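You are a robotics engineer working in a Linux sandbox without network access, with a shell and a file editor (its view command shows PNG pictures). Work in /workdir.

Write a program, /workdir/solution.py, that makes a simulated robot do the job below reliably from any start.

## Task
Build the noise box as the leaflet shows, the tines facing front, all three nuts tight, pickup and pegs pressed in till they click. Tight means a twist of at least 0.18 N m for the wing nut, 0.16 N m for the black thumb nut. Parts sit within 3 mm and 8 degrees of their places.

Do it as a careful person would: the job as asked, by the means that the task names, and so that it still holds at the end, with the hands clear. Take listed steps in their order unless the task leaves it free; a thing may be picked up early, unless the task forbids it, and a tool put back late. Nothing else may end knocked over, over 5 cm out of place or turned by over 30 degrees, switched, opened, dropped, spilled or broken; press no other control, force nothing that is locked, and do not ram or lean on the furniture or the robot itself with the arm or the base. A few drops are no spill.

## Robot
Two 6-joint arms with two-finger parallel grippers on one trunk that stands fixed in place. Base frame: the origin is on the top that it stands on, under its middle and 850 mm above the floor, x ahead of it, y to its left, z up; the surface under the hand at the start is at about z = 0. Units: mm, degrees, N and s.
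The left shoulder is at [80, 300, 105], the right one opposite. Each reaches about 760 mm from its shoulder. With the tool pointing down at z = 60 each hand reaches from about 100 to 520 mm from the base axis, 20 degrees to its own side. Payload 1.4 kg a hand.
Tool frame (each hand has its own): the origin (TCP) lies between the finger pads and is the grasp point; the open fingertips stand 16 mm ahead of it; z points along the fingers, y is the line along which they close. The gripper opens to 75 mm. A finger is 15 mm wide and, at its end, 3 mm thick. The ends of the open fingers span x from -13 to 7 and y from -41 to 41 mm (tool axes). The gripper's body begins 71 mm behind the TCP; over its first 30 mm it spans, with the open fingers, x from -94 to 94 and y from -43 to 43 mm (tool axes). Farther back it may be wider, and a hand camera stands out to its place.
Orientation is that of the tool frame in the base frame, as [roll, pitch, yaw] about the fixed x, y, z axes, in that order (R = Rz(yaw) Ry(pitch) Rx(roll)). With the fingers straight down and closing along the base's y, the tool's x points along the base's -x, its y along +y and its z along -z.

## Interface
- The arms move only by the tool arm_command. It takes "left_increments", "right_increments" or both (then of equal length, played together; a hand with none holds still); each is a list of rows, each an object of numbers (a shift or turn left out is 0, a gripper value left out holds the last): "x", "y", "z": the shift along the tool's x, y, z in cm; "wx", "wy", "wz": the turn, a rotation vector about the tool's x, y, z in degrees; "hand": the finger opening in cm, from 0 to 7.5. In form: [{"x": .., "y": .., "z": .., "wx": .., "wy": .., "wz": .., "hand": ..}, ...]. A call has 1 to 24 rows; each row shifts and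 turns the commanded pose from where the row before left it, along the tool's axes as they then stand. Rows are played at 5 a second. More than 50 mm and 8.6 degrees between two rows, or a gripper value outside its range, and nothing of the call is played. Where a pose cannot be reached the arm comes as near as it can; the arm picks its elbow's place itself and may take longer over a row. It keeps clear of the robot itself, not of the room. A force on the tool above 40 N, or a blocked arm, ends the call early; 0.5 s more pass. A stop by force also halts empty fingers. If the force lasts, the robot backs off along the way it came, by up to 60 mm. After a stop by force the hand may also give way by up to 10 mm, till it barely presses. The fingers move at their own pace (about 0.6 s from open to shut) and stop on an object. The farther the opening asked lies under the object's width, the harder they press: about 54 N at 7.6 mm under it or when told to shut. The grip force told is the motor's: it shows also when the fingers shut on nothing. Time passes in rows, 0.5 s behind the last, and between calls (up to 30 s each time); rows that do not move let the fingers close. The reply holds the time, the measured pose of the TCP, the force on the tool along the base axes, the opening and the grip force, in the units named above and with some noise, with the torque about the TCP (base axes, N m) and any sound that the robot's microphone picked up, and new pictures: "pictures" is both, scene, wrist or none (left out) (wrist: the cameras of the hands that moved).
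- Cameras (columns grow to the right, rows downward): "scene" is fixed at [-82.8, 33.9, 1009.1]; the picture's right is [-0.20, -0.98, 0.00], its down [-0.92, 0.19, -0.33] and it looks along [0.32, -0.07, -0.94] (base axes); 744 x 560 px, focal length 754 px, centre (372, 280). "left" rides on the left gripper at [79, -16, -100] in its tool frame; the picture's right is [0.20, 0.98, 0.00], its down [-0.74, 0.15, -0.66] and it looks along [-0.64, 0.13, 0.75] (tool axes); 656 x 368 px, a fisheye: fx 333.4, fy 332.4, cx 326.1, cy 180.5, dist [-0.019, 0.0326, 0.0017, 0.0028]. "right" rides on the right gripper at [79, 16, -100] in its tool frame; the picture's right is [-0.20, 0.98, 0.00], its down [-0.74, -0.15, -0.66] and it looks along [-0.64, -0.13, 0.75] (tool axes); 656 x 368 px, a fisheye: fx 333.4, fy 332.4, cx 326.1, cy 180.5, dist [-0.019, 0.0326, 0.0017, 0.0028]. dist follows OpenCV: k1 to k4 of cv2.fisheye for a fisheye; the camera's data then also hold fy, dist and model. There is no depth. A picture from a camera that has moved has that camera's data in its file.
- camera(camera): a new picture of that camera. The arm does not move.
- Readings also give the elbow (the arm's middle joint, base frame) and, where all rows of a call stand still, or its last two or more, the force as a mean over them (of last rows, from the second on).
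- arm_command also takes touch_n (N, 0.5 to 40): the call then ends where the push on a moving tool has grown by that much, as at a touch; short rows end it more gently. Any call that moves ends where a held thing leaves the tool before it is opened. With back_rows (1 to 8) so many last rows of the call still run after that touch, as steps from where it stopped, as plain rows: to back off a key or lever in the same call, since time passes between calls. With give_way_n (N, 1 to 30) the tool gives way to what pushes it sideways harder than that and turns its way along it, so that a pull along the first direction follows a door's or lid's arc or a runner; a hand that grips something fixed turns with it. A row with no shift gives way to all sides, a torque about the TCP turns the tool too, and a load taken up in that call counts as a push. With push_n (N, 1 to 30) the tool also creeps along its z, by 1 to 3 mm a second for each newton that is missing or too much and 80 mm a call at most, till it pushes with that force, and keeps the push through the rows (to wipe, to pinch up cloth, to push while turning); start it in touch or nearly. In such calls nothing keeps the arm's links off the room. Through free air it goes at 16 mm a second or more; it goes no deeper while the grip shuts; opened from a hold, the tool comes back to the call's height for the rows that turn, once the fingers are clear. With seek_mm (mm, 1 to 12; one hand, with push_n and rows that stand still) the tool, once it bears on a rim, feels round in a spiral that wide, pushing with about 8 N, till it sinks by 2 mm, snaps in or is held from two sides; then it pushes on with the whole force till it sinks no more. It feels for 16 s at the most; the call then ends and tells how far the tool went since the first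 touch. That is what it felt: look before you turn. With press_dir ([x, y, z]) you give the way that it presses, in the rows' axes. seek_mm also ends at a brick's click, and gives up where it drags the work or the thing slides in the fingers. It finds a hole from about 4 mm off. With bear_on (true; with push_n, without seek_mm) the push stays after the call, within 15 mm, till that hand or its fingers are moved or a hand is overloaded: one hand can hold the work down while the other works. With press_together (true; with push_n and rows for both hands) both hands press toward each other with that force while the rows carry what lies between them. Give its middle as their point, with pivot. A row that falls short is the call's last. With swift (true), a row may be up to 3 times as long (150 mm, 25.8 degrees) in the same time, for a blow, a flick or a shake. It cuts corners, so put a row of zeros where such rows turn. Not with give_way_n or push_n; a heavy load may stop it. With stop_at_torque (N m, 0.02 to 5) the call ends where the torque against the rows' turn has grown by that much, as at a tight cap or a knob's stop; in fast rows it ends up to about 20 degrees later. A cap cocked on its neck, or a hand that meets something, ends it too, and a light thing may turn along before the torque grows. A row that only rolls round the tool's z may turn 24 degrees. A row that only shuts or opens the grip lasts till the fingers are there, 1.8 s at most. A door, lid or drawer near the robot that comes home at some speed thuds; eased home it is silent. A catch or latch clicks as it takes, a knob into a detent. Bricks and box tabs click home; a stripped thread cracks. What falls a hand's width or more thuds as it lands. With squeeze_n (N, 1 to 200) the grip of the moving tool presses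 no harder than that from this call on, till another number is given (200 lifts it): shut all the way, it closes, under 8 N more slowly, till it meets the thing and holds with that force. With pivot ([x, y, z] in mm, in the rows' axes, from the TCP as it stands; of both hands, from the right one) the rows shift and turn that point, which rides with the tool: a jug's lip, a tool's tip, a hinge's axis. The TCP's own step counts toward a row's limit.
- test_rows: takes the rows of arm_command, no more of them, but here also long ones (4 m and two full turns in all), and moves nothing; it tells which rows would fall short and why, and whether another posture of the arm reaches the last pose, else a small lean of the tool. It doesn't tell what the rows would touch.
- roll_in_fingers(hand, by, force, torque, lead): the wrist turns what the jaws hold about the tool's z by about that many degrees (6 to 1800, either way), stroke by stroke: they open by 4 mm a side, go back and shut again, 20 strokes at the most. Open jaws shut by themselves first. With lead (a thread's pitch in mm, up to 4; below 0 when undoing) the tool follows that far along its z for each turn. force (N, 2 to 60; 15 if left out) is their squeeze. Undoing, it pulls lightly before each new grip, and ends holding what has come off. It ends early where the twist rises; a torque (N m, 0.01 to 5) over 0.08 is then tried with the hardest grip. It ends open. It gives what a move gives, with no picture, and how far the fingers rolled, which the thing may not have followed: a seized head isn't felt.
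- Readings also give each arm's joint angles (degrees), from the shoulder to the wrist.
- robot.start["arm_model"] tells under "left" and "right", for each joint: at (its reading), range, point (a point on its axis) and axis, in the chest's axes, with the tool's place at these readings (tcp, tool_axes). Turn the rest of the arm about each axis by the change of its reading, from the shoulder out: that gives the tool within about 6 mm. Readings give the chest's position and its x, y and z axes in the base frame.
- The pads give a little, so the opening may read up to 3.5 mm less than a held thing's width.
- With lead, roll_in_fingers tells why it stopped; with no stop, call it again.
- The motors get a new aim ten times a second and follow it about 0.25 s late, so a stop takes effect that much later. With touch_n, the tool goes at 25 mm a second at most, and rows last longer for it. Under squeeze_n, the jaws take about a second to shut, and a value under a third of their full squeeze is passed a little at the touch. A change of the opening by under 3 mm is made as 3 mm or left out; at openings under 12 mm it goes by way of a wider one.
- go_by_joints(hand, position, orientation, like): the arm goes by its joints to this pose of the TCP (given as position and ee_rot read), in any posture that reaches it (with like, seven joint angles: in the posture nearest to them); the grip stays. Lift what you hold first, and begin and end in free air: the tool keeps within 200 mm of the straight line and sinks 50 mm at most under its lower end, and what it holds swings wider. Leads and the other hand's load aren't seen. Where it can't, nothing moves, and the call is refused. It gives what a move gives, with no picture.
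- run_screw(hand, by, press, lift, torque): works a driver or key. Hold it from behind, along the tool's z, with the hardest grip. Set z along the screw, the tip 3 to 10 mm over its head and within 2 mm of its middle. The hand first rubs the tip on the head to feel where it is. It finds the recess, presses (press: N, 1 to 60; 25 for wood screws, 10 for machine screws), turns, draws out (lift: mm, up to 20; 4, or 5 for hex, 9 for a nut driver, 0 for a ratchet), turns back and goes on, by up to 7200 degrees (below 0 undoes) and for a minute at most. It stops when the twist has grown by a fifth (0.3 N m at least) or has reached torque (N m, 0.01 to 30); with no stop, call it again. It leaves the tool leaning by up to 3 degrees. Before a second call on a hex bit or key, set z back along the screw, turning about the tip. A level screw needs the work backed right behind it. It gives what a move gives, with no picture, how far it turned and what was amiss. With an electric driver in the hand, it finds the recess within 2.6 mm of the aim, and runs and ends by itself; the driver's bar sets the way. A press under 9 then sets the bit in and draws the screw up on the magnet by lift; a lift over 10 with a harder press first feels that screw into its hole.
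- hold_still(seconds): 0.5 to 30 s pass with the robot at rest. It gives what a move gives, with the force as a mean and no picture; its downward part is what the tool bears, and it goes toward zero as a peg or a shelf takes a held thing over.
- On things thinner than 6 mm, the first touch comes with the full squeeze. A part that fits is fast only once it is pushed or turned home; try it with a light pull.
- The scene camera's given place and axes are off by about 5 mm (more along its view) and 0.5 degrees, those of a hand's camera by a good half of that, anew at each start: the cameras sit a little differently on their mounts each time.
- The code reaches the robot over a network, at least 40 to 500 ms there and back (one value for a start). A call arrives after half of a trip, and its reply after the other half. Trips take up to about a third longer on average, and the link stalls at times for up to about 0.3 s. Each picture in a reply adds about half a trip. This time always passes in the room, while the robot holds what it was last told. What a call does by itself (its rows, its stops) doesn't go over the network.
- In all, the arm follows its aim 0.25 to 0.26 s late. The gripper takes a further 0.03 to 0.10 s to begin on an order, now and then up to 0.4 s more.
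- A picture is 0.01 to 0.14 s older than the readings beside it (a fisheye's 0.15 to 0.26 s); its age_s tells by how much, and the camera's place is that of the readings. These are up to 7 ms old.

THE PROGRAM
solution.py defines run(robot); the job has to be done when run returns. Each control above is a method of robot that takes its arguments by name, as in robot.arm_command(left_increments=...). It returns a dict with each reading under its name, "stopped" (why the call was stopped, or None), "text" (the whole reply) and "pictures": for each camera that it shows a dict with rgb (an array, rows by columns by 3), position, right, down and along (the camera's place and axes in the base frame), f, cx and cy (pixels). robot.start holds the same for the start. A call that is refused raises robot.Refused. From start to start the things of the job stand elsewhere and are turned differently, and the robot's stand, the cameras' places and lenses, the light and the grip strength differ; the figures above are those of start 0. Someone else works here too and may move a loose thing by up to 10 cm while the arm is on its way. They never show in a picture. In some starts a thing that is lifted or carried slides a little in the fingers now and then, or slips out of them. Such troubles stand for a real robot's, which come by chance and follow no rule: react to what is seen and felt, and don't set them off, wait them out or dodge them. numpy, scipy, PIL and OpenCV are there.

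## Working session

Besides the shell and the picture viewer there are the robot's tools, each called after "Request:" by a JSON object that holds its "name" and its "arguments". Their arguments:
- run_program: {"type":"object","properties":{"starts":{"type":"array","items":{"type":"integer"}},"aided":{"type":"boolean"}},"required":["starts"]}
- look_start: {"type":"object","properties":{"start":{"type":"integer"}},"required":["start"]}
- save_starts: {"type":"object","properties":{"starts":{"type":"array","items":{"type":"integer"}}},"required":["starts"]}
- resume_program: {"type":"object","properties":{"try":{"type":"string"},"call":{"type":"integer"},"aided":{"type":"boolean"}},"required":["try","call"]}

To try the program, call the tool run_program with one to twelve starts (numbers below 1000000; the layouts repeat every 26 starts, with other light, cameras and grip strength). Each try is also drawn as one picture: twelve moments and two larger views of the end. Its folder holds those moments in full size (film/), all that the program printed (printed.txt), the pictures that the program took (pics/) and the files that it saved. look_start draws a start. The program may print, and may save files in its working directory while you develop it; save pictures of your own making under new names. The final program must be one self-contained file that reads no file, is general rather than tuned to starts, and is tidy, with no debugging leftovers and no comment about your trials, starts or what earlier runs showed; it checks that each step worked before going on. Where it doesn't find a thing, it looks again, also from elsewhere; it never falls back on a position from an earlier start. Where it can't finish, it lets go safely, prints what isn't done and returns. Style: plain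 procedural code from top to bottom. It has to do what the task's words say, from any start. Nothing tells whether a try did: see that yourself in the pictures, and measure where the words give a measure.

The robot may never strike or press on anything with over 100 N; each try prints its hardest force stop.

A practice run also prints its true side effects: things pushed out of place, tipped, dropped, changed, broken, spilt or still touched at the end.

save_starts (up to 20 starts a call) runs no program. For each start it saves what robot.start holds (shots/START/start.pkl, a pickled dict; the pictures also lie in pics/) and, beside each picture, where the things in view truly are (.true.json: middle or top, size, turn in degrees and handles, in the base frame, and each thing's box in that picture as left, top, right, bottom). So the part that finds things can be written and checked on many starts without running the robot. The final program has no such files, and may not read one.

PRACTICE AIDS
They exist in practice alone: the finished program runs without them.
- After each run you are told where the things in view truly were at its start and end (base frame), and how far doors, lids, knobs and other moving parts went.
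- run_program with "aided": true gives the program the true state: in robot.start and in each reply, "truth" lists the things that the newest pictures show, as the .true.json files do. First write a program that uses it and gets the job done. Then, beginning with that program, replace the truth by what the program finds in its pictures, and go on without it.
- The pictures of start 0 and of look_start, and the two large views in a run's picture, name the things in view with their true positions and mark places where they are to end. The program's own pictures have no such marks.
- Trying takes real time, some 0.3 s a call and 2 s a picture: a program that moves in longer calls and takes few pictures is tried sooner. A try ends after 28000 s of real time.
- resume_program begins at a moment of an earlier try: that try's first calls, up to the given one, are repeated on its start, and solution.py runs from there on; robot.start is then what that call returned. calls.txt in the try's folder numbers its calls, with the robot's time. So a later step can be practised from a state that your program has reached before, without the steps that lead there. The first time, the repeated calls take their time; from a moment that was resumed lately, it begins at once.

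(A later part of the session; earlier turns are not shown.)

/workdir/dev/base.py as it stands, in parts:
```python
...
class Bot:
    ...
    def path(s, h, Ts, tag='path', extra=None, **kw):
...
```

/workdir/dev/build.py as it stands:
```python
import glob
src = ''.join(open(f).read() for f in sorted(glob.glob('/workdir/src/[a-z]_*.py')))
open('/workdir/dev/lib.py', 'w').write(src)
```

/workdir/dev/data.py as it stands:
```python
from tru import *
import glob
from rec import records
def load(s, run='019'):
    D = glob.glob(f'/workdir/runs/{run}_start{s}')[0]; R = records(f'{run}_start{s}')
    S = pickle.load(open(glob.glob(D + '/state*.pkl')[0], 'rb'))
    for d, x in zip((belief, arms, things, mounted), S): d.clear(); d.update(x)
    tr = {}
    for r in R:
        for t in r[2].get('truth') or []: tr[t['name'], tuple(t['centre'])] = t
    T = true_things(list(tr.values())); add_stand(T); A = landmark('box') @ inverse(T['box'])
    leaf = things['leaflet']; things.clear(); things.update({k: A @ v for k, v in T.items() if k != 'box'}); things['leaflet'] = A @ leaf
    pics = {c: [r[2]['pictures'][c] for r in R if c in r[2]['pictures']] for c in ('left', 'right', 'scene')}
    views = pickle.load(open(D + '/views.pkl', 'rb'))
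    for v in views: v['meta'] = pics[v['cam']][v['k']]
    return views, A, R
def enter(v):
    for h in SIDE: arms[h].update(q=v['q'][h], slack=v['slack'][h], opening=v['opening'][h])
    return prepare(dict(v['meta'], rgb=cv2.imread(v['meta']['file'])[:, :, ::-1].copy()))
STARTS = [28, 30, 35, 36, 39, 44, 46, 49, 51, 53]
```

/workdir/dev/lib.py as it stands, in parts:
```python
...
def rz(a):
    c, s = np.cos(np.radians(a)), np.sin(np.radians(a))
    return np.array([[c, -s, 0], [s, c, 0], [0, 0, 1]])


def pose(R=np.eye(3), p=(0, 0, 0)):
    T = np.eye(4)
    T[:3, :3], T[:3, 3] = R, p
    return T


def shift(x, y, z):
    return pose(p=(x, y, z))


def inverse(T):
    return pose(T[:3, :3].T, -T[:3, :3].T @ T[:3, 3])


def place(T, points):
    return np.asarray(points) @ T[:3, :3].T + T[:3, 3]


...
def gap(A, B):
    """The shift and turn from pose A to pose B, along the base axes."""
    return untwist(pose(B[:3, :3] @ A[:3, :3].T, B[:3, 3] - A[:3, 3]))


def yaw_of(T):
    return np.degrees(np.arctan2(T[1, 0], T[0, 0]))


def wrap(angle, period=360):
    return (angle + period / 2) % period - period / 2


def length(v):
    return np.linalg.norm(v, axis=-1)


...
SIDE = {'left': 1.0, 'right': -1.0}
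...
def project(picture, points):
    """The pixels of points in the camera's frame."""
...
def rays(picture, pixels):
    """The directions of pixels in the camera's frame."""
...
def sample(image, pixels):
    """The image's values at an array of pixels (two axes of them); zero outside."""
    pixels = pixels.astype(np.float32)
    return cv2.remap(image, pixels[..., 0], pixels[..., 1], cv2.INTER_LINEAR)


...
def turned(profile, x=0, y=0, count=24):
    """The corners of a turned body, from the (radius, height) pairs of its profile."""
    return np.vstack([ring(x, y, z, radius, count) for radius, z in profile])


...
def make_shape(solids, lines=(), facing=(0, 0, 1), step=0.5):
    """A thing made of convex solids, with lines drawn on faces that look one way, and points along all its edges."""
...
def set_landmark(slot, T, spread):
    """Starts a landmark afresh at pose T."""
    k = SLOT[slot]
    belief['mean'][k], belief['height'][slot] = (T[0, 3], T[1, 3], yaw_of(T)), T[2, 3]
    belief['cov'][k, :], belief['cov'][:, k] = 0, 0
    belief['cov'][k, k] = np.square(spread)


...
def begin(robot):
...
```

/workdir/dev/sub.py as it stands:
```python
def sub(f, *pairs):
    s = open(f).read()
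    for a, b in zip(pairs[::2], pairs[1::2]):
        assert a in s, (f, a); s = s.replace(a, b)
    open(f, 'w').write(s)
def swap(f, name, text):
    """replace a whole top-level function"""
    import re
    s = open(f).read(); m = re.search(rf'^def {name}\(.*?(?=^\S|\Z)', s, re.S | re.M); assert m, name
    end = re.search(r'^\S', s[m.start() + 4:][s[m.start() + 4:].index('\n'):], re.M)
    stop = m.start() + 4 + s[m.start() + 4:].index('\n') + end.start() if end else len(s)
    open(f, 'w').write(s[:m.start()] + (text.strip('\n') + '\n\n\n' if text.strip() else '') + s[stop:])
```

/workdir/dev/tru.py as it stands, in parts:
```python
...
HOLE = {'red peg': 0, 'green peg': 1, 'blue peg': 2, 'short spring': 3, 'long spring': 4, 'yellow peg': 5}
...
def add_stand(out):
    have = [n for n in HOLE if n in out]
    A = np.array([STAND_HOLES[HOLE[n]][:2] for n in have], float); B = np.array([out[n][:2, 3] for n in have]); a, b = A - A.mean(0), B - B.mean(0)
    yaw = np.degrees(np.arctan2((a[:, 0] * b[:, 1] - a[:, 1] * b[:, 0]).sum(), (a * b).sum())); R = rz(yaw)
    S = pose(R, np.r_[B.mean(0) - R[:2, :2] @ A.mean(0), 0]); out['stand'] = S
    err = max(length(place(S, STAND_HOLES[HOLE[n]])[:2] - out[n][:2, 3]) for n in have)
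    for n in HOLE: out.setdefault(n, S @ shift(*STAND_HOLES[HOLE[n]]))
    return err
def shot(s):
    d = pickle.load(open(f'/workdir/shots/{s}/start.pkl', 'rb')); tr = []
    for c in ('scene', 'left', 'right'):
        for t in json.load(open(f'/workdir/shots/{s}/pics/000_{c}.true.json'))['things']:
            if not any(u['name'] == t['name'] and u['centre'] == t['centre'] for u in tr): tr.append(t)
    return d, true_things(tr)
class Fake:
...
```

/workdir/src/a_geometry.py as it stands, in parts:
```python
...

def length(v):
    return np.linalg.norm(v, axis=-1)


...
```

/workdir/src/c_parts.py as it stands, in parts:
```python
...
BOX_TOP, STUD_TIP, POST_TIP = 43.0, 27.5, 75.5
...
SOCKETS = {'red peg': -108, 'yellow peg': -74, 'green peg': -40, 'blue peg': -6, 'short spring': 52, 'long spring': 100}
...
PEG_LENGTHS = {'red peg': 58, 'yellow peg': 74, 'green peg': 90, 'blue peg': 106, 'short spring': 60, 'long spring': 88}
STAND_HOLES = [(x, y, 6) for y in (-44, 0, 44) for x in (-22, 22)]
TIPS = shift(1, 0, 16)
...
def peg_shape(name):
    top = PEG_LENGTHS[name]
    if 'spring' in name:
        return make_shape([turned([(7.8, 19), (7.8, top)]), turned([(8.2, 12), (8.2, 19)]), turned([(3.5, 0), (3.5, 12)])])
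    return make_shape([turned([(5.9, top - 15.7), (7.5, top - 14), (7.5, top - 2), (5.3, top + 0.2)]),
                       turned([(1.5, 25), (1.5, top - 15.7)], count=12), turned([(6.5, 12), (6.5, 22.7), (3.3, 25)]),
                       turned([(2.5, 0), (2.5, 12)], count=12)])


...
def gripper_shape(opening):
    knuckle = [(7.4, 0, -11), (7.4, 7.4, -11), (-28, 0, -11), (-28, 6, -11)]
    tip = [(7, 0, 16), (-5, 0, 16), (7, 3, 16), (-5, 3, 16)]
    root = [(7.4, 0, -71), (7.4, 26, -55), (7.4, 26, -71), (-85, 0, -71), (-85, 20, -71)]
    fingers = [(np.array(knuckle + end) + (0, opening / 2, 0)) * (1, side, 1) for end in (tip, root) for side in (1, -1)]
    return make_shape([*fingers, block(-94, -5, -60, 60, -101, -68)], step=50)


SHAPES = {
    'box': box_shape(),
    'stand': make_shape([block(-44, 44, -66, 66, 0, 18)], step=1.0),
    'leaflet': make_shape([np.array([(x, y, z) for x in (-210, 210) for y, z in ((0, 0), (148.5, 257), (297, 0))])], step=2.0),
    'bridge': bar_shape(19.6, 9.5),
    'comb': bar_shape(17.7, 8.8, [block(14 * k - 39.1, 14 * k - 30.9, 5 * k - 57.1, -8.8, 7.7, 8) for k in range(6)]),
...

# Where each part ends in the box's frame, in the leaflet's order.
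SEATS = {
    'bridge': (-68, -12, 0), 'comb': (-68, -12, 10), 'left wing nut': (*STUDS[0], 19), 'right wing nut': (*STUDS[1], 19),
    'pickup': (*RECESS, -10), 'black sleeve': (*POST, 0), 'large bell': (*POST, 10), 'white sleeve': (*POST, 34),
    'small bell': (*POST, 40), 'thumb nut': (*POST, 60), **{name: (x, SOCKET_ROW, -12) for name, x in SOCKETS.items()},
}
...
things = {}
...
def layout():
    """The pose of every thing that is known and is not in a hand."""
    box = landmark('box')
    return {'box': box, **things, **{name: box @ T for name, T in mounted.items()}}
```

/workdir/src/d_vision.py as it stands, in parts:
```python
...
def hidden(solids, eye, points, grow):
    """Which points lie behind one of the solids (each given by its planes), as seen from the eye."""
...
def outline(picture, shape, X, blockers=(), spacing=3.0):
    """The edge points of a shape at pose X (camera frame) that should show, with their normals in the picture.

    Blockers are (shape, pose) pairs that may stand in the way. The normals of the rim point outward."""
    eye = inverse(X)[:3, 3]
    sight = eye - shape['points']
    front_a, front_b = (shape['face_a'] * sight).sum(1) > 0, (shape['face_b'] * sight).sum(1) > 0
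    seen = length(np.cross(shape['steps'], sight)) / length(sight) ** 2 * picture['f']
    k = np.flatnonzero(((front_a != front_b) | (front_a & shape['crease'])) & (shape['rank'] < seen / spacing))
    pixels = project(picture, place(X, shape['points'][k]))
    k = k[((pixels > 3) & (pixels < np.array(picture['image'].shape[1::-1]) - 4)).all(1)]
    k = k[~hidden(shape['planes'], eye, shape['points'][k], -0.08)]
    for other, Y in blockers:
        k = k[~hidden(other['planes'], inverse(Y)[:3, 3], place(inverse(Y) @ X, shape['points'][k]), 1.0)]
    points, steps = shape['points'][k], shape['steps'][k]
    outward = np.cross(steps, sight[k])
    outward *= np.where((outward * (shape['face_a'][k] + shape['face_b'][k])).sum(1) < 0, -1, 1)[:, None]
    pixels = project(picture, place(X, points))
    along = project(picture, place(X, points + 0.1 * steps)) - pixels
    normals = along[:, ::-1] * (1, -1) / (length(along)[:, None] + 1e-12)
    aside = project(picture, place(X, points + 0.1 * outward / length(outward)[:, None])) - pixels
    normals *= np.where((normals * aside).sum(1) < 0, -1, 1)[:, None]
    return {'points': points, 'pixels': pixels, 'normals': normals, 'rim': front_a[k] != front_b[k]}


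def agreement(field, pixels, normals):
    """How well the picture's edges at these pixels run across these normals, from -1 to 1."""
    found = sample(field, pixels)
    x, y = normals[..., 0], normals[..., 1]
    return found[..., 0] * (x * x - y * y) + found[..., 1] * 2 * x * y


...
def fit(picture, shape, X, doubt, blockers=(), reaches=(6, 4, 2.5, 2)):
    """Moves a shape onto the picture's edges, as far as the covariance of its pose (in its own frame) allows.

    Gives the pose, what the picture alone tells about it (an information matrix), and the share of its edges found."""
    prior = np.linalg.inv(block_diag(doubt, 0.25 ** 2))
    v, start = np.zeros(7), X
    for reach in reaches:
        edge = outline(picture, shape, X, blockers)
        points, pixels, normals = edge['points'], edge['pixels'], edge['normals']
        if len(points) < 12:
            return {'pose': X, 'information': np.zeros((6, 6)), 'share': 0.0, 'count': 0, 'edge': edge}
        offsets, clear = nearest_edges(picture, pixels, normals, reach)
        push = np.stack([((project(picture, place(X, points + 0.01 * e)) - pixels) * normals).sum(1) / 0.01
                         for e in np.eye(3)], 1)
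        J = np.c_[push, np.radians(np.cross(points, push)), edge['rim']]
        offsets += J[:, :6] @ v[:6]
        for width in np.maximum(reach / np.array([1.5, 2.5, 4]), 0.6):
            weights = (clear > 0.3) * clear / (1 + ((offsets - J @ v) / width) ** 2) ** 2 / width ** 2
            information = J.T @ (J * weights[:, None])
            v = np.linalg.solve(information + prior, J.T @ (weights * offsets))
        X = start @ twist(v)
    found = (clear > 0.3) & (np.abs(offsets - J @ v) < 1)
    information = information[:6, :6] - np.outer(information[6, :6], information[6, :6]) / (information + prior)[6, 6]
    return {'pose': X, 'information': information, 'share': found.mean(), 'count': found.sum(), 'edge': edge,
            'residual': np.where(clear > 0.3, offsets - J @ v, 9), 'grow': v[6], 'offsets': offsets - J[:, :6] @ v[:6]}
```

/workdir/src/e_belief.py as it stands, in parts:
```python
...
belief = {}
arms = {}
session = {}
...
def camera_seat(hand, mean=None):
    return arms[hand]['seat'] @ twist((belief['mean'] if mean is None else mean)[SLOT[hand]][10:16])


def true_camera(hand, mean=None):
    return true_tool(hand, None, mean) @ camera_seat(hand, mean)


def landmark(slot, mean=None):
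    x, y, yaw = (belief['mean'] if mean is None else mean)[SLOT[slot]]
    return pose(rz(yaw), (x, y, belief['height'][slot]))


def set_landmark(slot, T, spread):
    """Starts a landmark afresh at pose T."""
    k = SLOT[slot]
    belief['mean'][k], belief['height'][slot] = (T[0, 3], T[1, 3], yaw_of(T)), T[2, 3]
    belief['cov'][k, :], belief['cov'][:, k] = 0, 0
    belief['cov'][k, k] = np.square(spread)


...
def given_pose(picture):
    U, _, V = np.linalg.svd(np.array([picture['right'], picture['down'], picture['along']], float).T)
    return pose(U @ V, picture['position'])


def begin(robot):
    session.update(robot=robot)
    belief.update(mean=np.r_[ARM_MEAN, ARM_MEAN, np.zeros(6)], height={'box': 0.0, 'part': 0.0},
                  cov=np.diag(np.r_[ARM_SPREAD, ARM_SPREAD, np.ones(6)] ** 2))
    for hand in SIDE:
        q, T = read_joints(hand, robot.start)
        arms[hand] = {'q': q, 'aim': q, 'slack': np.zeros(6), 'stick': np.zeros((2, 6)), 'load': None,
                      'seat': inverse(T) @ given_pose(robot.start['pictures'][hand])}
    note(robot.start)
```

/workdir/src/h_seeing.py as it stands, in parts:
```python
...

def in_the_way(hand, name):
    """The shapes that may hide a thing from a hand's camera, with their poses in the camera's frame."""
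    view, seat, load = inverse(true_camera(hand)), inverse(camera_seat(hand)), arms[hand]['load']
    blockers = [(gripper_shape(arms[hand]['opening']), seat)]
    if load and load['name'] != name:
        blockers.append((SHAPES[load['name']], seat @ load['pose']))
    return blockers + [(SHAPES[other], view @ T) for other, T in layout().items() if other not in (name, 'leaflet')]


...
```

View /workdir/v/a.png

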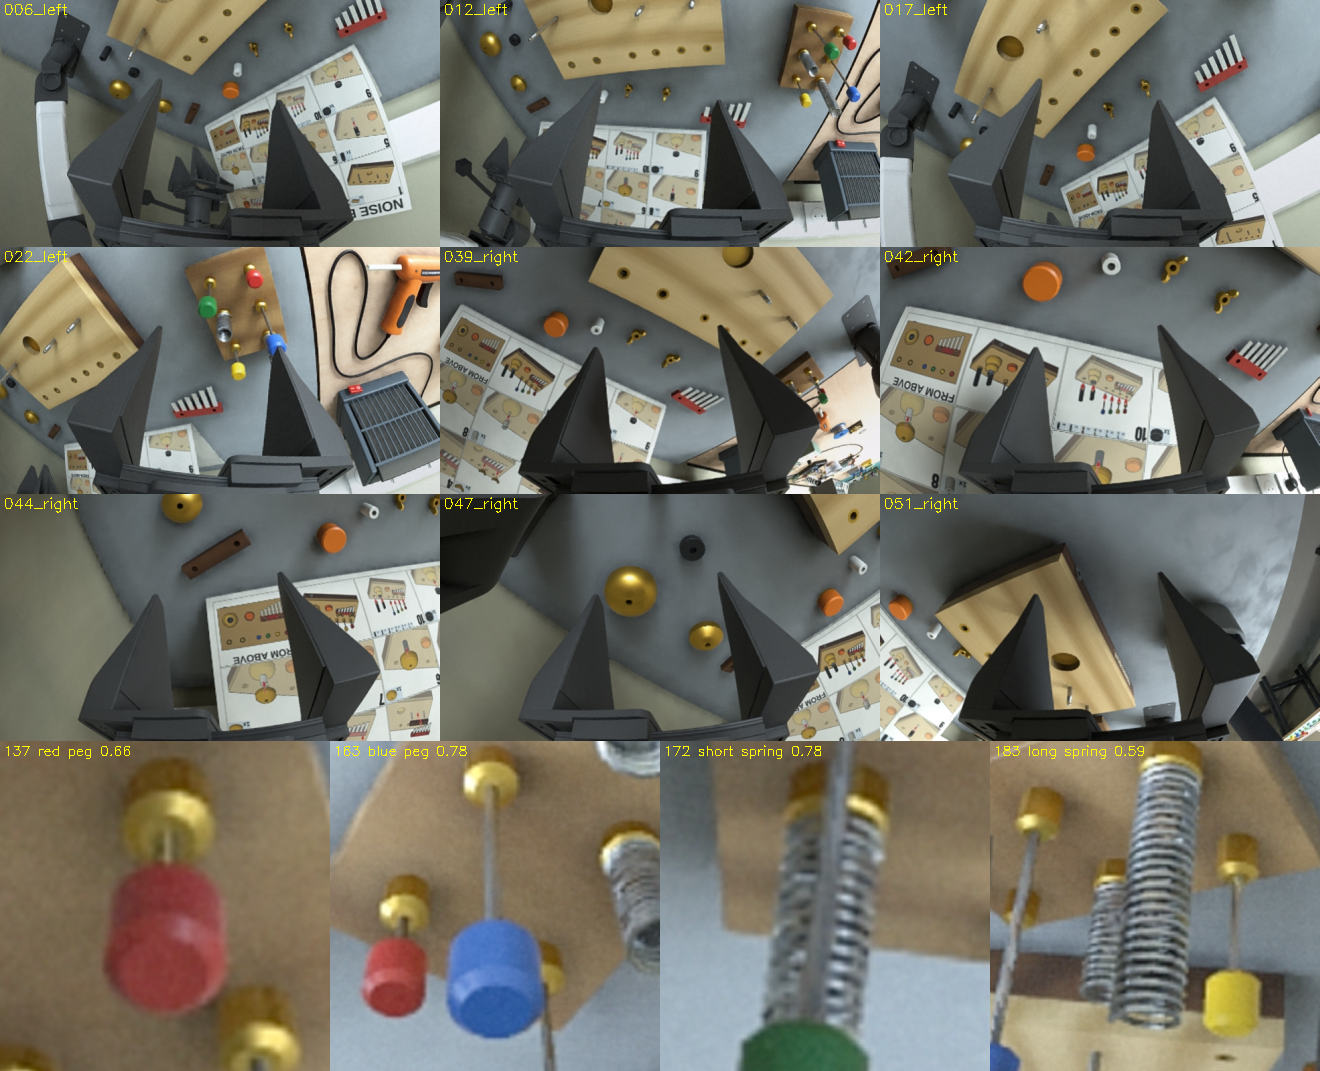

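```bash
cd /workdir; python3 - <<'E'
import sys; sys.path.insert(0,'dev')
from sub import *
swap('src/d_vision.py','prepare','''
# Ranges of log(red / green), log(blue / green) and log brightness, each less that of the table.
COLOURS = {
    'brass': ((0.1, -3, -2), (0.4, -0.5, 2)), 'orange': ((0.42, -3, -2), (0.8, -0.4, 2)),
    'red': ((0.55, -0.36, -2), (3, 0.2, 2)), 'yellow': ((0.05, -3, -0.6), (0.4, -0.9, 2)),
    'green': ((-3, -1, -2), (-0.25, 0.1, 2)), 'blue': ((-3, 0.25, -2), (-0.1, 3, 2)),
    'walnut': ((0.15, -0.38, -3), (0.45, -0.05, -0.3)), 'wood': ((0.08, -0.6, -0.7), (0.38, -0.17, 2)),
    'black': ((-0.13, -0.15, -5), (0.13, 0.15, -0.55)), 'white': ((-0.1, -0.17, 0.22), (0.12, 0.1, 5)),
}


def prepare(picture):
    """Adds a smoothed image, its tints and a field of edge directions (by the doubled angle) to a picture."""
    image = cv2.GaussianBlur(np.asarray(picture['rgb'], np.float32), (0, 0), 0.6)
    gx, gy = cv2.Sobel(image, -1, 1, 0, scale=0.125), cv2.Sobel(image, -1, 0, 1, scale=0.125)
    xx, yy, xy = (gx * gx).sum(-1), (gy * gy).sum(-1), (gx * gy).sum(-1)
    power = np.sqrt(xx + yy + 1e-3)
    field = np.dstack([xx - yy, 2 * xy]) / (power * (power + 5))[..., None]
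    tints = cv2.transform(np.log(image + 8), np.array([[1, -1, 0], [0, -1, 1], [1 / 3, 1 / 3, 1 / 3]]))
    return dict(picture, image=image, field=field, tints=tints, paints={})


def paint(picture, colours):
    """How surely each pixel has one of these colours, from 0 to 1."""
    if colours not in picture['paints']:
        tints = picture['tints'] - picture['table']
        inside = [(np.minimum(tints - low, high - tints) / (0.08, 0.1, 0.25)).min(-1) for low, high in map(COLOURS.get, colours)]
        picture['paints'][colours] = np.clip(np.max(inside, 0) + 0.5, 0, 1).astype(np.float32)
    return picture['paints'][colours]


def in_frame(picture, pixels):
    return ((pixels > 3) & (pixels < np.array(picture['image'].shape[1::-1]) - 4)).all(1)
''')
sub('src/d_vision.py',"k = k[((pixels > 3) & (pixels < np.array(picture['image'].shape[1::-1]) - 4)).all(1)]","whole, k = k, k[in_frame(picture, pixels)]",
"""    k = k[~hidden(shape['planes'], eye, shape['points'][k], -0.08)]
""","""    framed, k = len(k), k[~hidden(shape['planes'], eye, shape['points'][k], -0.08)]
    in_front = len(k)
""",
"""    return {'points': points, 'pixels': pixels, 'normals': normals, 'rim': front_a[k] != front_b[k]}""",
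"""    return {'points': points, 'pixels': pixels, 'normals': normals, 'rim': front_a[k] != front_b[k],
            'shown': framed / max(len(whole), 1) * len(k) / max(in_front, 1)}""")
swap('src/d_vision.py','scan','''
def contrast(mask, pixels, edge, width):
    """How much more of a mask lies just inside the rim of an outline at these pixels than just outside it."""
    rim, normals = pixels[:, edge['rim']], width * edge['normals'][edge['rim']]
    return (sample(mask, rim - normals) - sample(mask, rim + normals)).mean(1) if len(normals) else np.zeros(len(pixels))


def scan(picture, shape, starts, axes, span, blockers=(), mask=None):
    """Tries the shape on a grid of shifts along two axes, around each of some poses; gives the best pose."""
    scale = picture['f'] / length(starts[0][:3, 3])
    step = max(1.5 / scale, span / 9)
    field = cv2.GaussianBlur(picture['field'], (0, 0), 0.4 * step * scale)
    mask = None if mask is None else cv2.GaussianBlur(mask, (0, 0), 0.5 * step * scale)
    steps = np.arange(-int(span / step), int(span / step) + 1) * step
    grid = np.array(list(itertools.product(steps, steps))) @ axes
    best, best_pose = -np.inf, starts[0]
    for X in starts:
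        edge = outline(picture, shape, X, blockers)
        edge = {key: edge[key][::1 + len(edge['points']) // 200] for key in ('points', 'normals', 'rim')}
        if len(edge['points']) >= 8:
            pixels = project(picture, (place(X, edge['points']) + grid[:, None]).astype(np.float32))
            scores = agreement(field, pixels, edge['normals']).mean(1) - 0.01 * length(grid) / (span + step)
            if mask is not None:
                scores += 0.5 * contrast(mask, pixels, edge, max(2, step * scale))
            if scores.max() > best:
                best, best_pose = scores.max(), shift(*grid[scores.argmax()]) @ X
    return best_pose
''')
sub('src/d_vision.py',"""'share': found.mean(), 'count': found.sum(), 'edge': edge,
            'residual': np.where(clear > 0.3, offsets - J @ v, 9), 'grow': v[6], 'offsets': offsets - J[:, :6] @ v[:6]}""",
"""'share': found.mean(), 'edge': dict(edge, found=found)}""", "'share': 0.0, 'count': 0, 'edge': edge}", "'share': 0.0, 'edge': edge}")
sub('src/c_parts.py',"make_shape([turned([(7.8, 19), (7.8, top)]), turned([(8.2, 12), (8.2, 19)]), turned","make_shape([turned([(8.2, 12), (8.2, 19)]), turned([(7.8, 19), (7.8, top)]), turned",
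"# Where each part ends","""# The colours of each thing; the first one is that of its first solid.
PAINTS = {
    'box': ('wood', 'walnut'), 'stand': ('wood', 'walnut'), 'leaflet': ('white', 'wood'), 'bridge': ('walnut',),
    'comb': ('red', 'white'), 'left wing nut': ('brass',), 'right wing nut': ('brass',), 'pickup': ('orange',),
    'black sleeve': ('black',), 'large bell': ('brass',), 'white sleeve': ('white',), 'small bell': ('brass',),
    'thumb nut': ('black',), 'short spring': ('brass', 'white'), 'long spring': ('brass', 'white'),
    **{colour + ' peg': (colour, 'brass') for colour in ('red', 'yellow', 'green', 'blue')},
}

# After what turn about its upright axis a thing looks the same again; those not named are round.
PERIODS = {'box': 360, 'stand': 180, 'leaflet': 360, 'bridge': 180, 'comb': 360, 'left wing nut': 180, 'right wing nut': 180}

# Where each part ends""",
"STAND_HOLES = [(x, y, 6) for y in (-44, 0, 44) for x in (-22, 22)]",
"STAND_HOLES = {'red peg': (-22, -44), 'green peg': (22, -44), 'blue peg': (-22, 0), 'short spring': (22, 0),\n               'long spring': (-22, 44), 'yellow peg': (22, 44)}")
sub('src/e_belief.py',"""    return pose(rz(yaw), (x, y, belief['height'][slot]))""","""    return pose(rz(yaw), (x, y, 0)) @ belief['rest'][slot]""",
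"belief['mean'][k], belief['height'][slot] = (T[0, 3], T[1, 3], yaw_of(T)), T[2, 3]","belief['mean'][k], belief['rest'][slot] = (T[0, 3], T[1, 3], 0), shift(-T[0, 3], -T[1, 3], 0) @ T",
"height={'box': 0.0, 'part': 0.0}","rest={}")
sub('src/c_parts.py',"""    box = landmark('box')
    return""","""    if 'box' not in belief['rest']:
        return dict(things)
    box = landmark('box')
    return""")
sub('dev/tru.py',"A = np.array([STAND_HOLES[HOLE[n]][:2]","A = np.array([STAND_HOLES[n]","place(S, STAND_HOLES[HOLE[n]])","place(S, (*STAND_HOLES[n], 6))","shift(*STAND_HOLES[HOLE[n]])","shift(*STAND_HOLES[n], 6)")
sub('dev/data.py',"    tr = {}\n","    if 'height' in belief: belief['rest'] = {'box': shift(0, 0, 43)}\n    tr = {}\n")
E
cat > src/h_finding.py <<'E'
# ---------------------------------------------------------------- finding things

def camera_pose(picture):
    return session['scene'] if picture['camera'] == 'scene' else true_camera(picture['camera'])


def in_the_way(picture, name):
    """The shapes that may hide a thing in a picture, with their poses in the camera's frame."""
    view, hand = inverse(camera_pose(picture)), picture['camera']
    blockers = [(SHAPES[other], view @ T) for other, T in layout().items() if other != name]
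    if hand in SIDE:
        seat, load = inverse(camera_seat(hand)), arms[hand]['load']
        blockers.append((gripper_shape(arms[hand]['opening']), seat))
        if load and load['name'] != name:
            blockers.append((SHAPES[load['name']], seat @ load['pose']))
    return blockers


def developed(picture, camera):
    """Prepares a picture, with the table's tint in it; where too little of the table shows, the last one holds."""
    picture = dict(prepare(picture), camera=camera)
    points = place(inverse(camera_pose(picture)), list(itertools.product(range(80, 450, 12), range(-380, 300, 12), [0])))
    points = points[in_frame(picture, project(picture, points)) & (points[:, 2] > 0)]
    for shape, X in in_the_way(picture, None):
        points = points[~hidden(shape['planes'], inverse(X)[:3, 3], place(inverse(X), points), 3)]
    tints = picture['tints'][tuple(project(picture, points).astype(int).T[::-1])]
    tints = tints[length(tints[:, :2] - GREY[:2]) < 0.15]
    if len(tints) > 60:
        session['table', camera] = np.median(tints, 0)
    return dict(picture, table=session.get(('table', camera), GREY))


def snap(camera):
    return developed(session['robot'].camera(camera=camera)['pictures'][camera], camera)


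def merit(picture, name, found):
    """How well a fitted shape agrees with a picture, by its edges and its colours, from 0 to 2."""
    edge = found['edge']
    if found['share'] == 0:
        return 0.0
    return found['share'] + contrast(paint(picture, PAINTS[name]), edge['pixels'][None], edge, 2.5)[0]


def sight(picture, name, T, span, turn):
    """Looks for a thing within a span and a turn from pose T. Gives its pose, its merit and how much of it shows."""
    shape, mask, view = SHAPES[name], paint(picture, PAINTS[name]), inverse(camera_pose(picture))
    pixel, size = length(place(view, T[:3, 3])) / picture['f'], length(shape['points'][:, :2] @ T[:2, :2].T).max()
    blockers, grid = in_the_way(picture, name), np.inf
    while grid > 1.5 * pixel:
        grid = max(span / 9, 1.5 * pixel)
        step = min(np.degrees(2.5 * grid / size), 20)
        turns = np.arange(-int(turn / step), int(turn / step) + 1) * step
        starts = [view @ pose(rz(angle) @ T[:3, :3], T[:3, 3]) for angle in turns]
        T = inverse(view) @ scan(picture, shape, starts, view[:3, :2].T, span, blockers if len(starts) < 8 else (), mask)
        span, turn = 2 * grid, min(turn, step)
    axes = block_diag(T[:3, :3], T[:3, :3]).T * (3, 3, 2.5, 0.5, 0.5, 3 if turn else 0.1)
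    found = fit(picture, shape, view @ T, axes @ axes.T, blockers, (4, 2.5, 2))
    middle = shape['solids'][0].mean(0)
    seen = inverse(view) @ found['pose']
    eye, direction = inverse(view)[:3, 3], place(seen, middle) - inverse(view)[:3, 3]
    T = pose(rz(gap(T, seen)[5]) @ T[:3, :3], T[:3, 3])
    T[:3, 3] += eye + direction * (place(T, middle)[2] - eye[2]) / direction[2] - place(T, middle)
    return T, merit(picture, name, found), found['edge']['shown']


def blobs(picture, colour):
    """The patches of a colour in a picture: their directions in the base frame, and their solid angles."""
    mask = cv2.morphologyEx((paint(picture, (colour,)) > 0.5).astype(np.uint8), cv2.MORPH_OPEN, np.ones((2, 2)))
    _, _, stats, middles = cv2.connectedComponentsWithStats(mask)
    return zip(rays(picture, middles[1:]) @ camera_pose(picture)[:3, :3].T, stats[1:, 4] / picture['f'] ** 2)


def on_box(point, margin=0):
    return 'box' in layout() and (np.abs(place(inverse(landmark('box')), point)[:2]) < np.add((130, 80), margin)).all()


def candidates(picture, name):
    """Poses, on the table or on the box, at which a thing would cover a patch of its colour."""
    eye, corners, poses = camera_pose(picture)[:3, 3], SHAPES[name]['solids'][0], []
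    for direction, solid_angle in blobs(picture, PAINTS[name][0]):
        for ground, rest in itertools.product((0, BOX_TOP), RESTS[name]):
            middle = place(rest, corners.mean(0))
            distance = (ground + middle[2] - eye[2]) / min(direction[2], -0.2)
            T = shift(*(eye + distance * direction - middle)) @ rest
            if 20 < T[0, 3] < 640 and -450 < T[1, 3] < 350 and direction[2] < -0.2 and (ground > 0) == (name != 'box' and on_box(T[:3, 3])):
                area = cv2.contourArea(cv2.convexHull(project(picture, place(inverse(camera_pose(picture)) @ T, corners)).astype(np.float32)))
                if 0.25 < solid_angle * picture['f'] ** 2 / area < (3.5 if 'wing' in name else 1.6) and area > 20:
                    poses.append(T)
    return poses


def sightings(picture, name):
    """All places where a picture may show a thing, as (merit, pose)."""
    size, found = length(SHAPES[name]['points'][:, :2]).max(), []
    for T in candidates(picture, name):
        if outline(picture, SHAPES[name], inverse(camera_pose(picture)) @ T, in_the_way(picture, name))['shown'] > 0.3:
            T, worth, shown = sight(picture, name, T, 3 + 0.4 * size, PERIODS.get(name, 0) / 2)
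            found.append((worth, T, shown))
    return found


E
python3 - <<'E'
import sys; sys.path.insert(0,'/workdir/dev')
from sub import *
import os; os.chdir('/workdir')
swap('src/f_motion.py','snap','')
swap('src/h_seeing.py','in_the_way','')
sub('src/c_parts.py',"# Where each part ends","""# The ways in which a thing may rest on level ground.
RESTS = {name: [shift(0, 0, BOX_TOP if name == 'box' else 0)] for name in SHAPES}

# Where each part ends""")
sub('src/d_vision.py',"# Ranges of log(red / green), log(blue / green) and log brightness, each less that of the table.\n","# A tint is log(red / green), log(blue / green) and log brightness. Colours are ranges of tints less that of the table.\nGREY = np.array([-0.08, 0.02, 4.67])\n")
sub('src/e_belief.py',"session.update(robot=robot)","session.update(robot=robot, scene=given_pose(robot.start['pictures']['scene']))")
sub('dev/data.py',"return prepare(dict(v['meta'], rgb=cv2.imread(v['meta']['file'])[:, :, ::-1].copy()))","return developed(dict(v['meta'], rgb=cv2.imread(v['meta']['file'])[:, :, ::-1].copy()), v['cam'])","    views = pickle","    session.clear(); session['scene'] = A @ given_pose(pics['scene'][0])\n    views = pickle")
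E
python3 dev/build.py; cat > dev/q5.py <<'E'
import sys; sys.path.insert(0,'/workdir/dev')
from data import *
import time
out=[]
for s in map(int,sys.argv[2:]):
    views,A,R=load(s); truth=dict(things); t0=time.time()
    for v in views:
        things.clear(); things.update({k:T for k,T in truth.items() if k in ('leaflet','stand') or k in SOCKETS})
        p=enter(v)
        for n in ['stand']+[n for n in SEATS if n not in SOCKETS and n!='right wing nut']:
            same=[n,'right wing nut'] if 'wing' in n else [n]
            got=False
            for w,T,shown in sightings(p,n):
                m=min(same,key=lambda m:length(truth[m][:2,3]-T[:2,3])); d=length(truth[m][:2,3]-T[:2,3]); dy=abs(wrap(yaw_of(T)-yaw_of(truth[m]),PERIODS.get(n,1)))
                near=min(truth,key=lambda m:length(truth[m][:2,3]-T[:2,3])); near=near if length(truth[near][:2,3]-T[:2,3])<25 else '-'
                out.append(dict(s=s,cam=v['cam'],k=v['k'],n=n,w=w,shown=shown,d=d,dy=dy,T=T,near=near,dist=length(camera_pose(p)[:3,3]-T[:3,3]),m=m))
    print(s,time.time()-t0,flush=True)
pickle.dump(out,open(f'/workdir/dev/det{sys.argv[1]}.pkl','wb'))
E
export OMP_NUM_THREADS=1 OPENBLAS_NUM_THREADS=1; python3 dev/q5.py 0 28 30 35 36 39 & python3 dev/q5.py 1 44 46 49 51 53; wait
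cat > dev/q6.py <<'E'
import pickle, numpy as np
np.set_printoptions(precision=2,suppress=True,linewidth=200)
O=sum((pickle.load(open(f'/workdir/dev/det{i}.pkl','rb')) for i in (0,1)),[])
for n in dict.fromkeys(o['n'] for o in O):
  for cam in ('wrist','scene'):
    L=[o for o in O if o['n']==n and (o['cam']=='scene')==(cam=='scene') and o['shown']>0.7]
    G=[o for o in L if o['d']<12 and o['dy']<15]; B=sorted([o for o in L if not(o['d']<12 and o['dy']<15)],key=lambda o:-o['w'])
    print(f'{n:14s}',cam,len(G),np.percentile([o['w'] for o in G],(0,10,50)) if G else '', 'best/start',np.array([max([o['w'] for o in G if o['s']==s]+[0]) for s in sorted({o['s'] for o in O})]).min().round(2),'d',np.percentile([o['d'] for o in G],(50,95)) if G else '','| bad',len(B),[(round(float(o['w']),2),o['near'][:7],int(o['d']),int(o['dy']),int(o['dist'])) for o in B[:3]])
E
python3 dev/q6.py
```

```text
44 21.051697254180908
28 25.38858437538147
46 21.151883840560913
30 19.948235988616943
49 20.76846480369568
35 20.79737663269043
51 21.349860191345215
36 20.28482937812805
53 20.783045053482056
39 21.395247220993042
stand          wrist 37 [1.56 1.69 1.83] best/start 1.78 d [1.99 4.08] | bad 28 [(1.32, '-', 303, 60, 273), (1.31, 'blue pe', 32, 89, 484), (1.27, '-', 270, 83, 267)]
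stand          scene 8 [1.11 1.5  1.77] best/start 0.0 d [7.2  9.33] | bad 4 [(1.8, 'short s', 12, 0, 1079), (0.86, '-', 489, 21, 1249), (0.77, '-', 643, 21, 1478)]
bridge         wrist 84 [1.66 1.8  1.89] best/start 1.92 d [2.74 5.47] | bad 5 [(1.51, 'bridge', 19, 0, 456), (0.83, '-', 122, 70, 517), (0.69, '-', 116, 70, 513)]
bridge         scene 6 [1.7  1.78 1.92] best/start 0.0 d [5.9 9.9] | bad 6 [(1.97, 'bridge', 14, 0, 1204), (1.95, 'bridge', 15, 0, 1163), (1.92, 'bridge', 13, 1, 1170)]
comb           wrist 100 [1.17 1.52 1.67] best/start 1.67 d [1.96 4.5 ] | bad 1 [(0.3, '-', 39, 120, 450)]
comb           scene 5 [1.66 1.69 1.73] best/start 0.0 d [6.91 9.61] | bad 4 [(1.77, 'comb', 13, 0, 1118), (1.66, 'comb', 12, 1, 1115), (1.64, 'comb', 13, 0, 1032)]
left wing nut  wrist 234 [0.56 1.3  1.55] best/start 1.68 d [1.77 4.38] | bad 515 [(1.07, 'small b', 266, 81, 540), (1.06, 'right w', 0, 25, 480), (1.0, 'large b', 300, 81, 651)]
left wing nut  scene 12 [1.1  1.23 1.36] best/start 0.0 d [ 6.58 10.51] | bad 59 [(1.65, 'right w', 14, 0, 1122), (1.64, 'left wi', 13, 2, 1047), (1.53, 'right w', 14, 21, 1142)]
pickup         wrist 124 [1.44 1.71 1.84] best/start 1.85 d [2.22 4.58] | bad 0 []
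pickup         scene 6 [1.85 1.85 1.87] best/start 0.0 d [6.56 9.13] | bad 3 [(1.94, 'pickup', 14, 0, 1142), (1.88, 'pickup', 13, 0, 1138), (1.81, 'pickup', 13, 0, 1116)]
black sleeve   wrist 43 [1.42 1.61 1.74] best/start 1.5 d [1.98 4.68] | bad 232 [(1.14, 'black s', 12, 0, 408), (1.04, 'thumb n', 323, 0, 424), (1.04, 'thumb n', 95, 0, 423)]
black sleeve   scene 7 [1.74 1.77 1.86] best/start 0.0 d [5.88 9.58] | bad 44 [(1.91, 'black s', 13, 0, 1107), (1.81, 'black s', 15, 0, 1037), (1.72, '-', 54, 0, 1007)]
large bell     wrist 53 [1.89 1.94 2.  ] best/start 1.95 d [2.56 5.13] | bad 65 [(0.97, 'small b', 137, 0, 614), (0.95, 'small b', 149, 0, 481), (0.9, 'small b', 151, 0, 481)]
large bell     scene 6 [1.95 1.96 2.  ] best/start 0.0 d [5.05 9.3 ] | bad 14 [(2.0, 'large b', 13, 0, 1142), (2.0, 'large b', 14, 0, 1091), (1.97, 'large b', 12, 0, 1137)]
white sleeve   wrist 61 [0.67 1.33 1.64] best/start 1.49 d [1.77 4.14] | bad 647 [(1.22, '-', 344, 0, 364), (1.15, '-', 366, 0, 380), (1.1, '-', 322, 0, 404)]
white sleeve   scene 6 [1.46 1.53 1.82] best/start 0.0 d [ 6.56 10.78] | bad 63 [(1.9, 'white s', 14, 0, 1052), (1.83, 'white s', 22, 0, 1209), (1.64, 'white s', 13, 0, 1120)]
small bell     wrist 74 [1.67 1.89 1.95] best/start 1.96 d [2.36 4.98] | bad 83 [(1.35, 'large b', 99, 0, 623), (1.26, 'large b', 149, 0, 469), (1.14, 'large b', 94, 0, 476)]
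small bell     scene 6 [1.89 1.91 1.95] best/start 0.0 d [ 6.05 10.19] | bad 24 [(1.98, 'small b', 14, 0, 1109), (1.94, 'small b', 13, 0, 1144), (1.93, 'small b', 23, 0, 1297)]
thumb nut      wrist 90 [1.48 1.71 1.86] best/start 1.86 d [2.09 4.53] | bad 117 [(1.89, 'thumb n', 12, 0, 371), (1.2, 'black s', 102, 0, 426), (1.12, 'black s', 135, 0, 435)]
thumb nut      scene 6 [1.78 1.8  1.86] best/start 0.0 d [5.82 9.61] | bad 43 [(1.96, 'thumb n', 13, 0, 1081), (1.9, 'thumb n', 14, 0, 1148), (1.85, 'thumb n', 13, 0, 1127)]
```

```bash
cd /workdir; cat >> src/h_finding.py <<'E'
def find_box(picture):
    """The box's pose in a picture, with its sockets and bolts the right way round; None if it does not show."""
    worth, T = max(((worth, T) for worth, T, _ in sightings(picture, 'box')), key=first, default=(0, None))
    if worth < 0.7:
        return None
    return max((sight(picture, 'box', T @ pose(rz(turn)), 4, 1) for turn in (0, 180)), key=lambda found: found[1])[0]


def find_leaflet(picture):
    """The leaflet leans against the wall ahead."""
    found = [sight(picture, 'leaflet', pose(rz(-90), (500, y, 0)), 80, 5) for y in (-150, 0, 150)]
    things['leaflet'] = max(found, key=lambda found: found[1])[0]


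E
sed -i 's/^def length(v):/def first(items):\n    return items[0]\n\n\ndef length(v):/' src/a_geometry.py; python3 dev/build.py; cat > dev/q7.py <<'E'
import sys; sys.path.insert(0,'/workdir/dev')
from tru import *
import time
for s in range(int(sys.argv[1]),26,2):
    d,T=shot(s); add_stand(T); things.clear(); session.clear(); begin(Fake(d)); t0=time.time()
    p=developed(d['pictures']['scene'],'scene'); S=sightings(p,'box'); B=lib.find_box(p)
    if B is None: print(s,'no box',[(round(w,2),round(sh,2)) for w,_,sh in S]); continue
    ms=[round(sight(p,'box',B@pose(rz(t)),4,1)[1],2) for t in (0,180)]
    set_landmark('box',B,(5,5,1)); lib.find_leaflet(p); L=things['leaflet']; lm=sight(p,'leaflet',L,3,1)
    tr=[t for t in json.load(open(f'/workdir/shots/{s}/pics/000_scene.true.json'))['things'] if 'leaflet' in t['name']]
    st=max(sightings(p,'stand'),key=first,default=None)
    print(s,'box',gap(T['box'],B)[[0,1,5]],ms,'leaf',L[:2,3],round(yaw_of(L)),round(lm[1],2),round(lm[2],2),(np.array(tr[0]['centre'][:2])-place(L,(0,78,0))[:2]) if tr else '','stand',st and (round(st[0],2),round(st[2],2),gap(T['stand'],st[1])[[0,1,5]]),round(time.time()-t0,1),flush=True)
E
export OMP_NUM_THREADS=1 OPENBLAS_NUM_THREADS=1; (python3 dev/q7.py 0 > /tmp/a.txt & python3 dev/q7.py 1 > /tmp/b.txt; wait); cat /tmp/a.txt /tmp/b.txt | sed 's/np.float64//g' | sort -n
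```

```text
0 box [3.71 0.23 0.21] [(1.52), (1.38)] leaf [454.05  24.99] -90 1.88 0.61  stand ((1.82), 1.0, array([ 4.32, -0.37,  0.21])) 1.3
1 box [-8.67 -5.31 -0.57] [(1.49), (1.32)] leaf [449.6  -84.87] -91 1.51 0.82  stand ((1.63), 1.0, array([ -6.82,  -6.87, 179.4 ])) 1.0
2 box [ 21.03 -25.37  -0.15] [(1.17), (0.97)] leaf [ 564.72 -182.96] -90 0.87 1.0  stand ((1.66), 1.0, array([ 20.23, -20.11, 179.84])) 1.0
3 box [-1.97 -0.7  -0.04] [(1.42), (1.33)] leaf [467.22 -48.63] -89 1.66 0.77  stand ((1.71), 1.0, array([-2.58, -2.29,  0.69])) 1.2
4 box [14.04  5.88 -0.39] [(1.25), (1.11)] leaf [ 482.31 -113.85] -89 0.94 1.0  stand ((1.37), 1.0, array([ 14.02,   5.82, 179.69])) 1.0
5 box [ 3.66 -6.8   0.3 ] [(1.48), (1.36)] leaf [513.96  42.73] -92 1.84 0.58  stand ((1.84), 1.0, array([ 2.65, -6.93, -0.15])) 1.1
6 box [7.89 7.41 0.31] [(1.48), (1.37)] leaf [526.72  57.47] -89 1.65 0.59  stand ((1.73), 1.0, array([ 7.11,  9.82, -0.04])) 1.2
7 box [4.56 3.44 0.27] [(1.72), (1.63)] leaf [463.08 -58.51] -92 1.51 0.62  stand ((1.76), 1.0, array([5.08, 5.91, 0.34])) 1.2
8 box [ 1.15  6.8  -0.83] [(1.73), (1.62)] leaf [467.88  86.1 ] -93 1.6 0.57  stand ((1.5), 1.0, array([ 2.52,  8.81, -0.41])) 1.1
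9 box [-8.14 -0.46 -0.21] [(1.44), (1.33)] leaf [441.08   0.76] -89 1.53 0.85  stand ((1.54), 1.0, array([ -6.94,  -0.86, 179.75])) 1.3
10 box [ 3.68  3.27 -0.45] [(1.37), (1.26)] leaf [469.37 -45.62] -90 1.18 1.0  stand ((1.29), 1.0, array([  3.18,   2.61, 179.82])) 1.3
11 box [9.38 7.57 0.26] [(1.7), (1.65)] leaf [483.26 -78.06] -90 1.67 0.53  stand ((1.75), 1.0, array([9.35, 7.27, 0.31])) 1.2
12 box [-1.77 12.02 -0.11] [(1.73), (1.61)] leaf [512.08  70.14] -88 1.13 0.84  stand ((1.74), 1.0, array([   0.62,   11.85, -179.99])) 1.1
13 box [ 2.36 -4.3  -0.39] [(1.67), (1.59)] leaf [464.77  -7.16] -91 1.93 0.59  stand ((1.75), 1.0, array([ 2.49, -5.43,  0.02])) 1.2
14 box [-2.81 -6.47 -0.18] [(1.51), (1.33)] leaf [471.27  74.06] -91 1.3 0.77  stand ((1.67), 1.0, array([-3.96, -6.09, -0.07])) 1.2
15 box [-2.53 12.45 -0.12] [(1.39), (1.26)] leaf [511.77  27.57] -91 1.19 0.8  stand ((1.46), 1.0, array([  -3.54,   11.52, -179.93])) 1.3
16 box [-3.85  1.86 -0.35] [(1.76), (1.62)] leaf [501.08 -98.01] -87 1.6 0.57  stand ((1.79), 1.0, array([-2.41, -0.14,  0.1 ])) 1.2
17 box [ 6.04  2.66 -0.23] [(1.49), (1.35)] leaf [473.07 -42.29] -89 1.65 0.69  stand ((1.81), 1.0, array([ 6.69,  3.42, -0.  ])) 1.2
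18 box [-7.32 -0.39 -0.53] [(1.67), (1.5)] leaf [464.36 -32.3 ] -91 1.35 0.79  stand ((1.67), 1.0, array([-6.14,  0.57, -0.42])) 1.1
19 box [-4.53 -2.46 -0.  ] [(1.41), (1.28)] leaf [517.16 -22.5 ] -88 1.13 0.79  stand ((0.81), 1.0, array([ -17.44,  -50.97, -168.3 ])) 1.2
20 box [-8.71 -4.98 -0.02] [(1.8), (1.7)] leaf [505.52 -55.52] -91 1.26 0.85  stand ((1.9), 1.0, array([ -6.47,  -3.24, 179.34])) 1.2
21 box [1.95 0.27 0.04] [(1.37), (1.26)] leaf [472.7  -53.25] -89 1.51 0.74  stand ((1.68), 1.0, array([ 1.13, -0.19, -0.06])) 1.4
22 box [-6.09 -6.83  0.34] [(1.66), (1.53)] leaf [460.39  -3.45] -89 1.26 0.85  stand ((1.79), 1.0, array([-7.38, -7.48, -0.18])) 1.1
23 box [ 3.89 -2.98 -0.18] [(1.52), (1.42)] leaf [478.23 -48.78] -92 1.06 0.81  stand ((1.75), 1.0, array([ 4.89, -2.37, -0.44])) 1.2
24 box [11.37 -7.2   0.08] [(1.63), (1.44)] leaf [525.53 -31.53] -89 1.71 0.88  stand ((1.81), 1.0, array([11.89, -8.35,  0.02])) 1.1
25 box [-0.26 -0.57 -0.73] [(1.74), (1.62)] leaf [473.61 -25.51] -92 1.21 0.86  stand ((1.81), 1.0, array([  1.96,   0.06, 179.67])) 1.2
```

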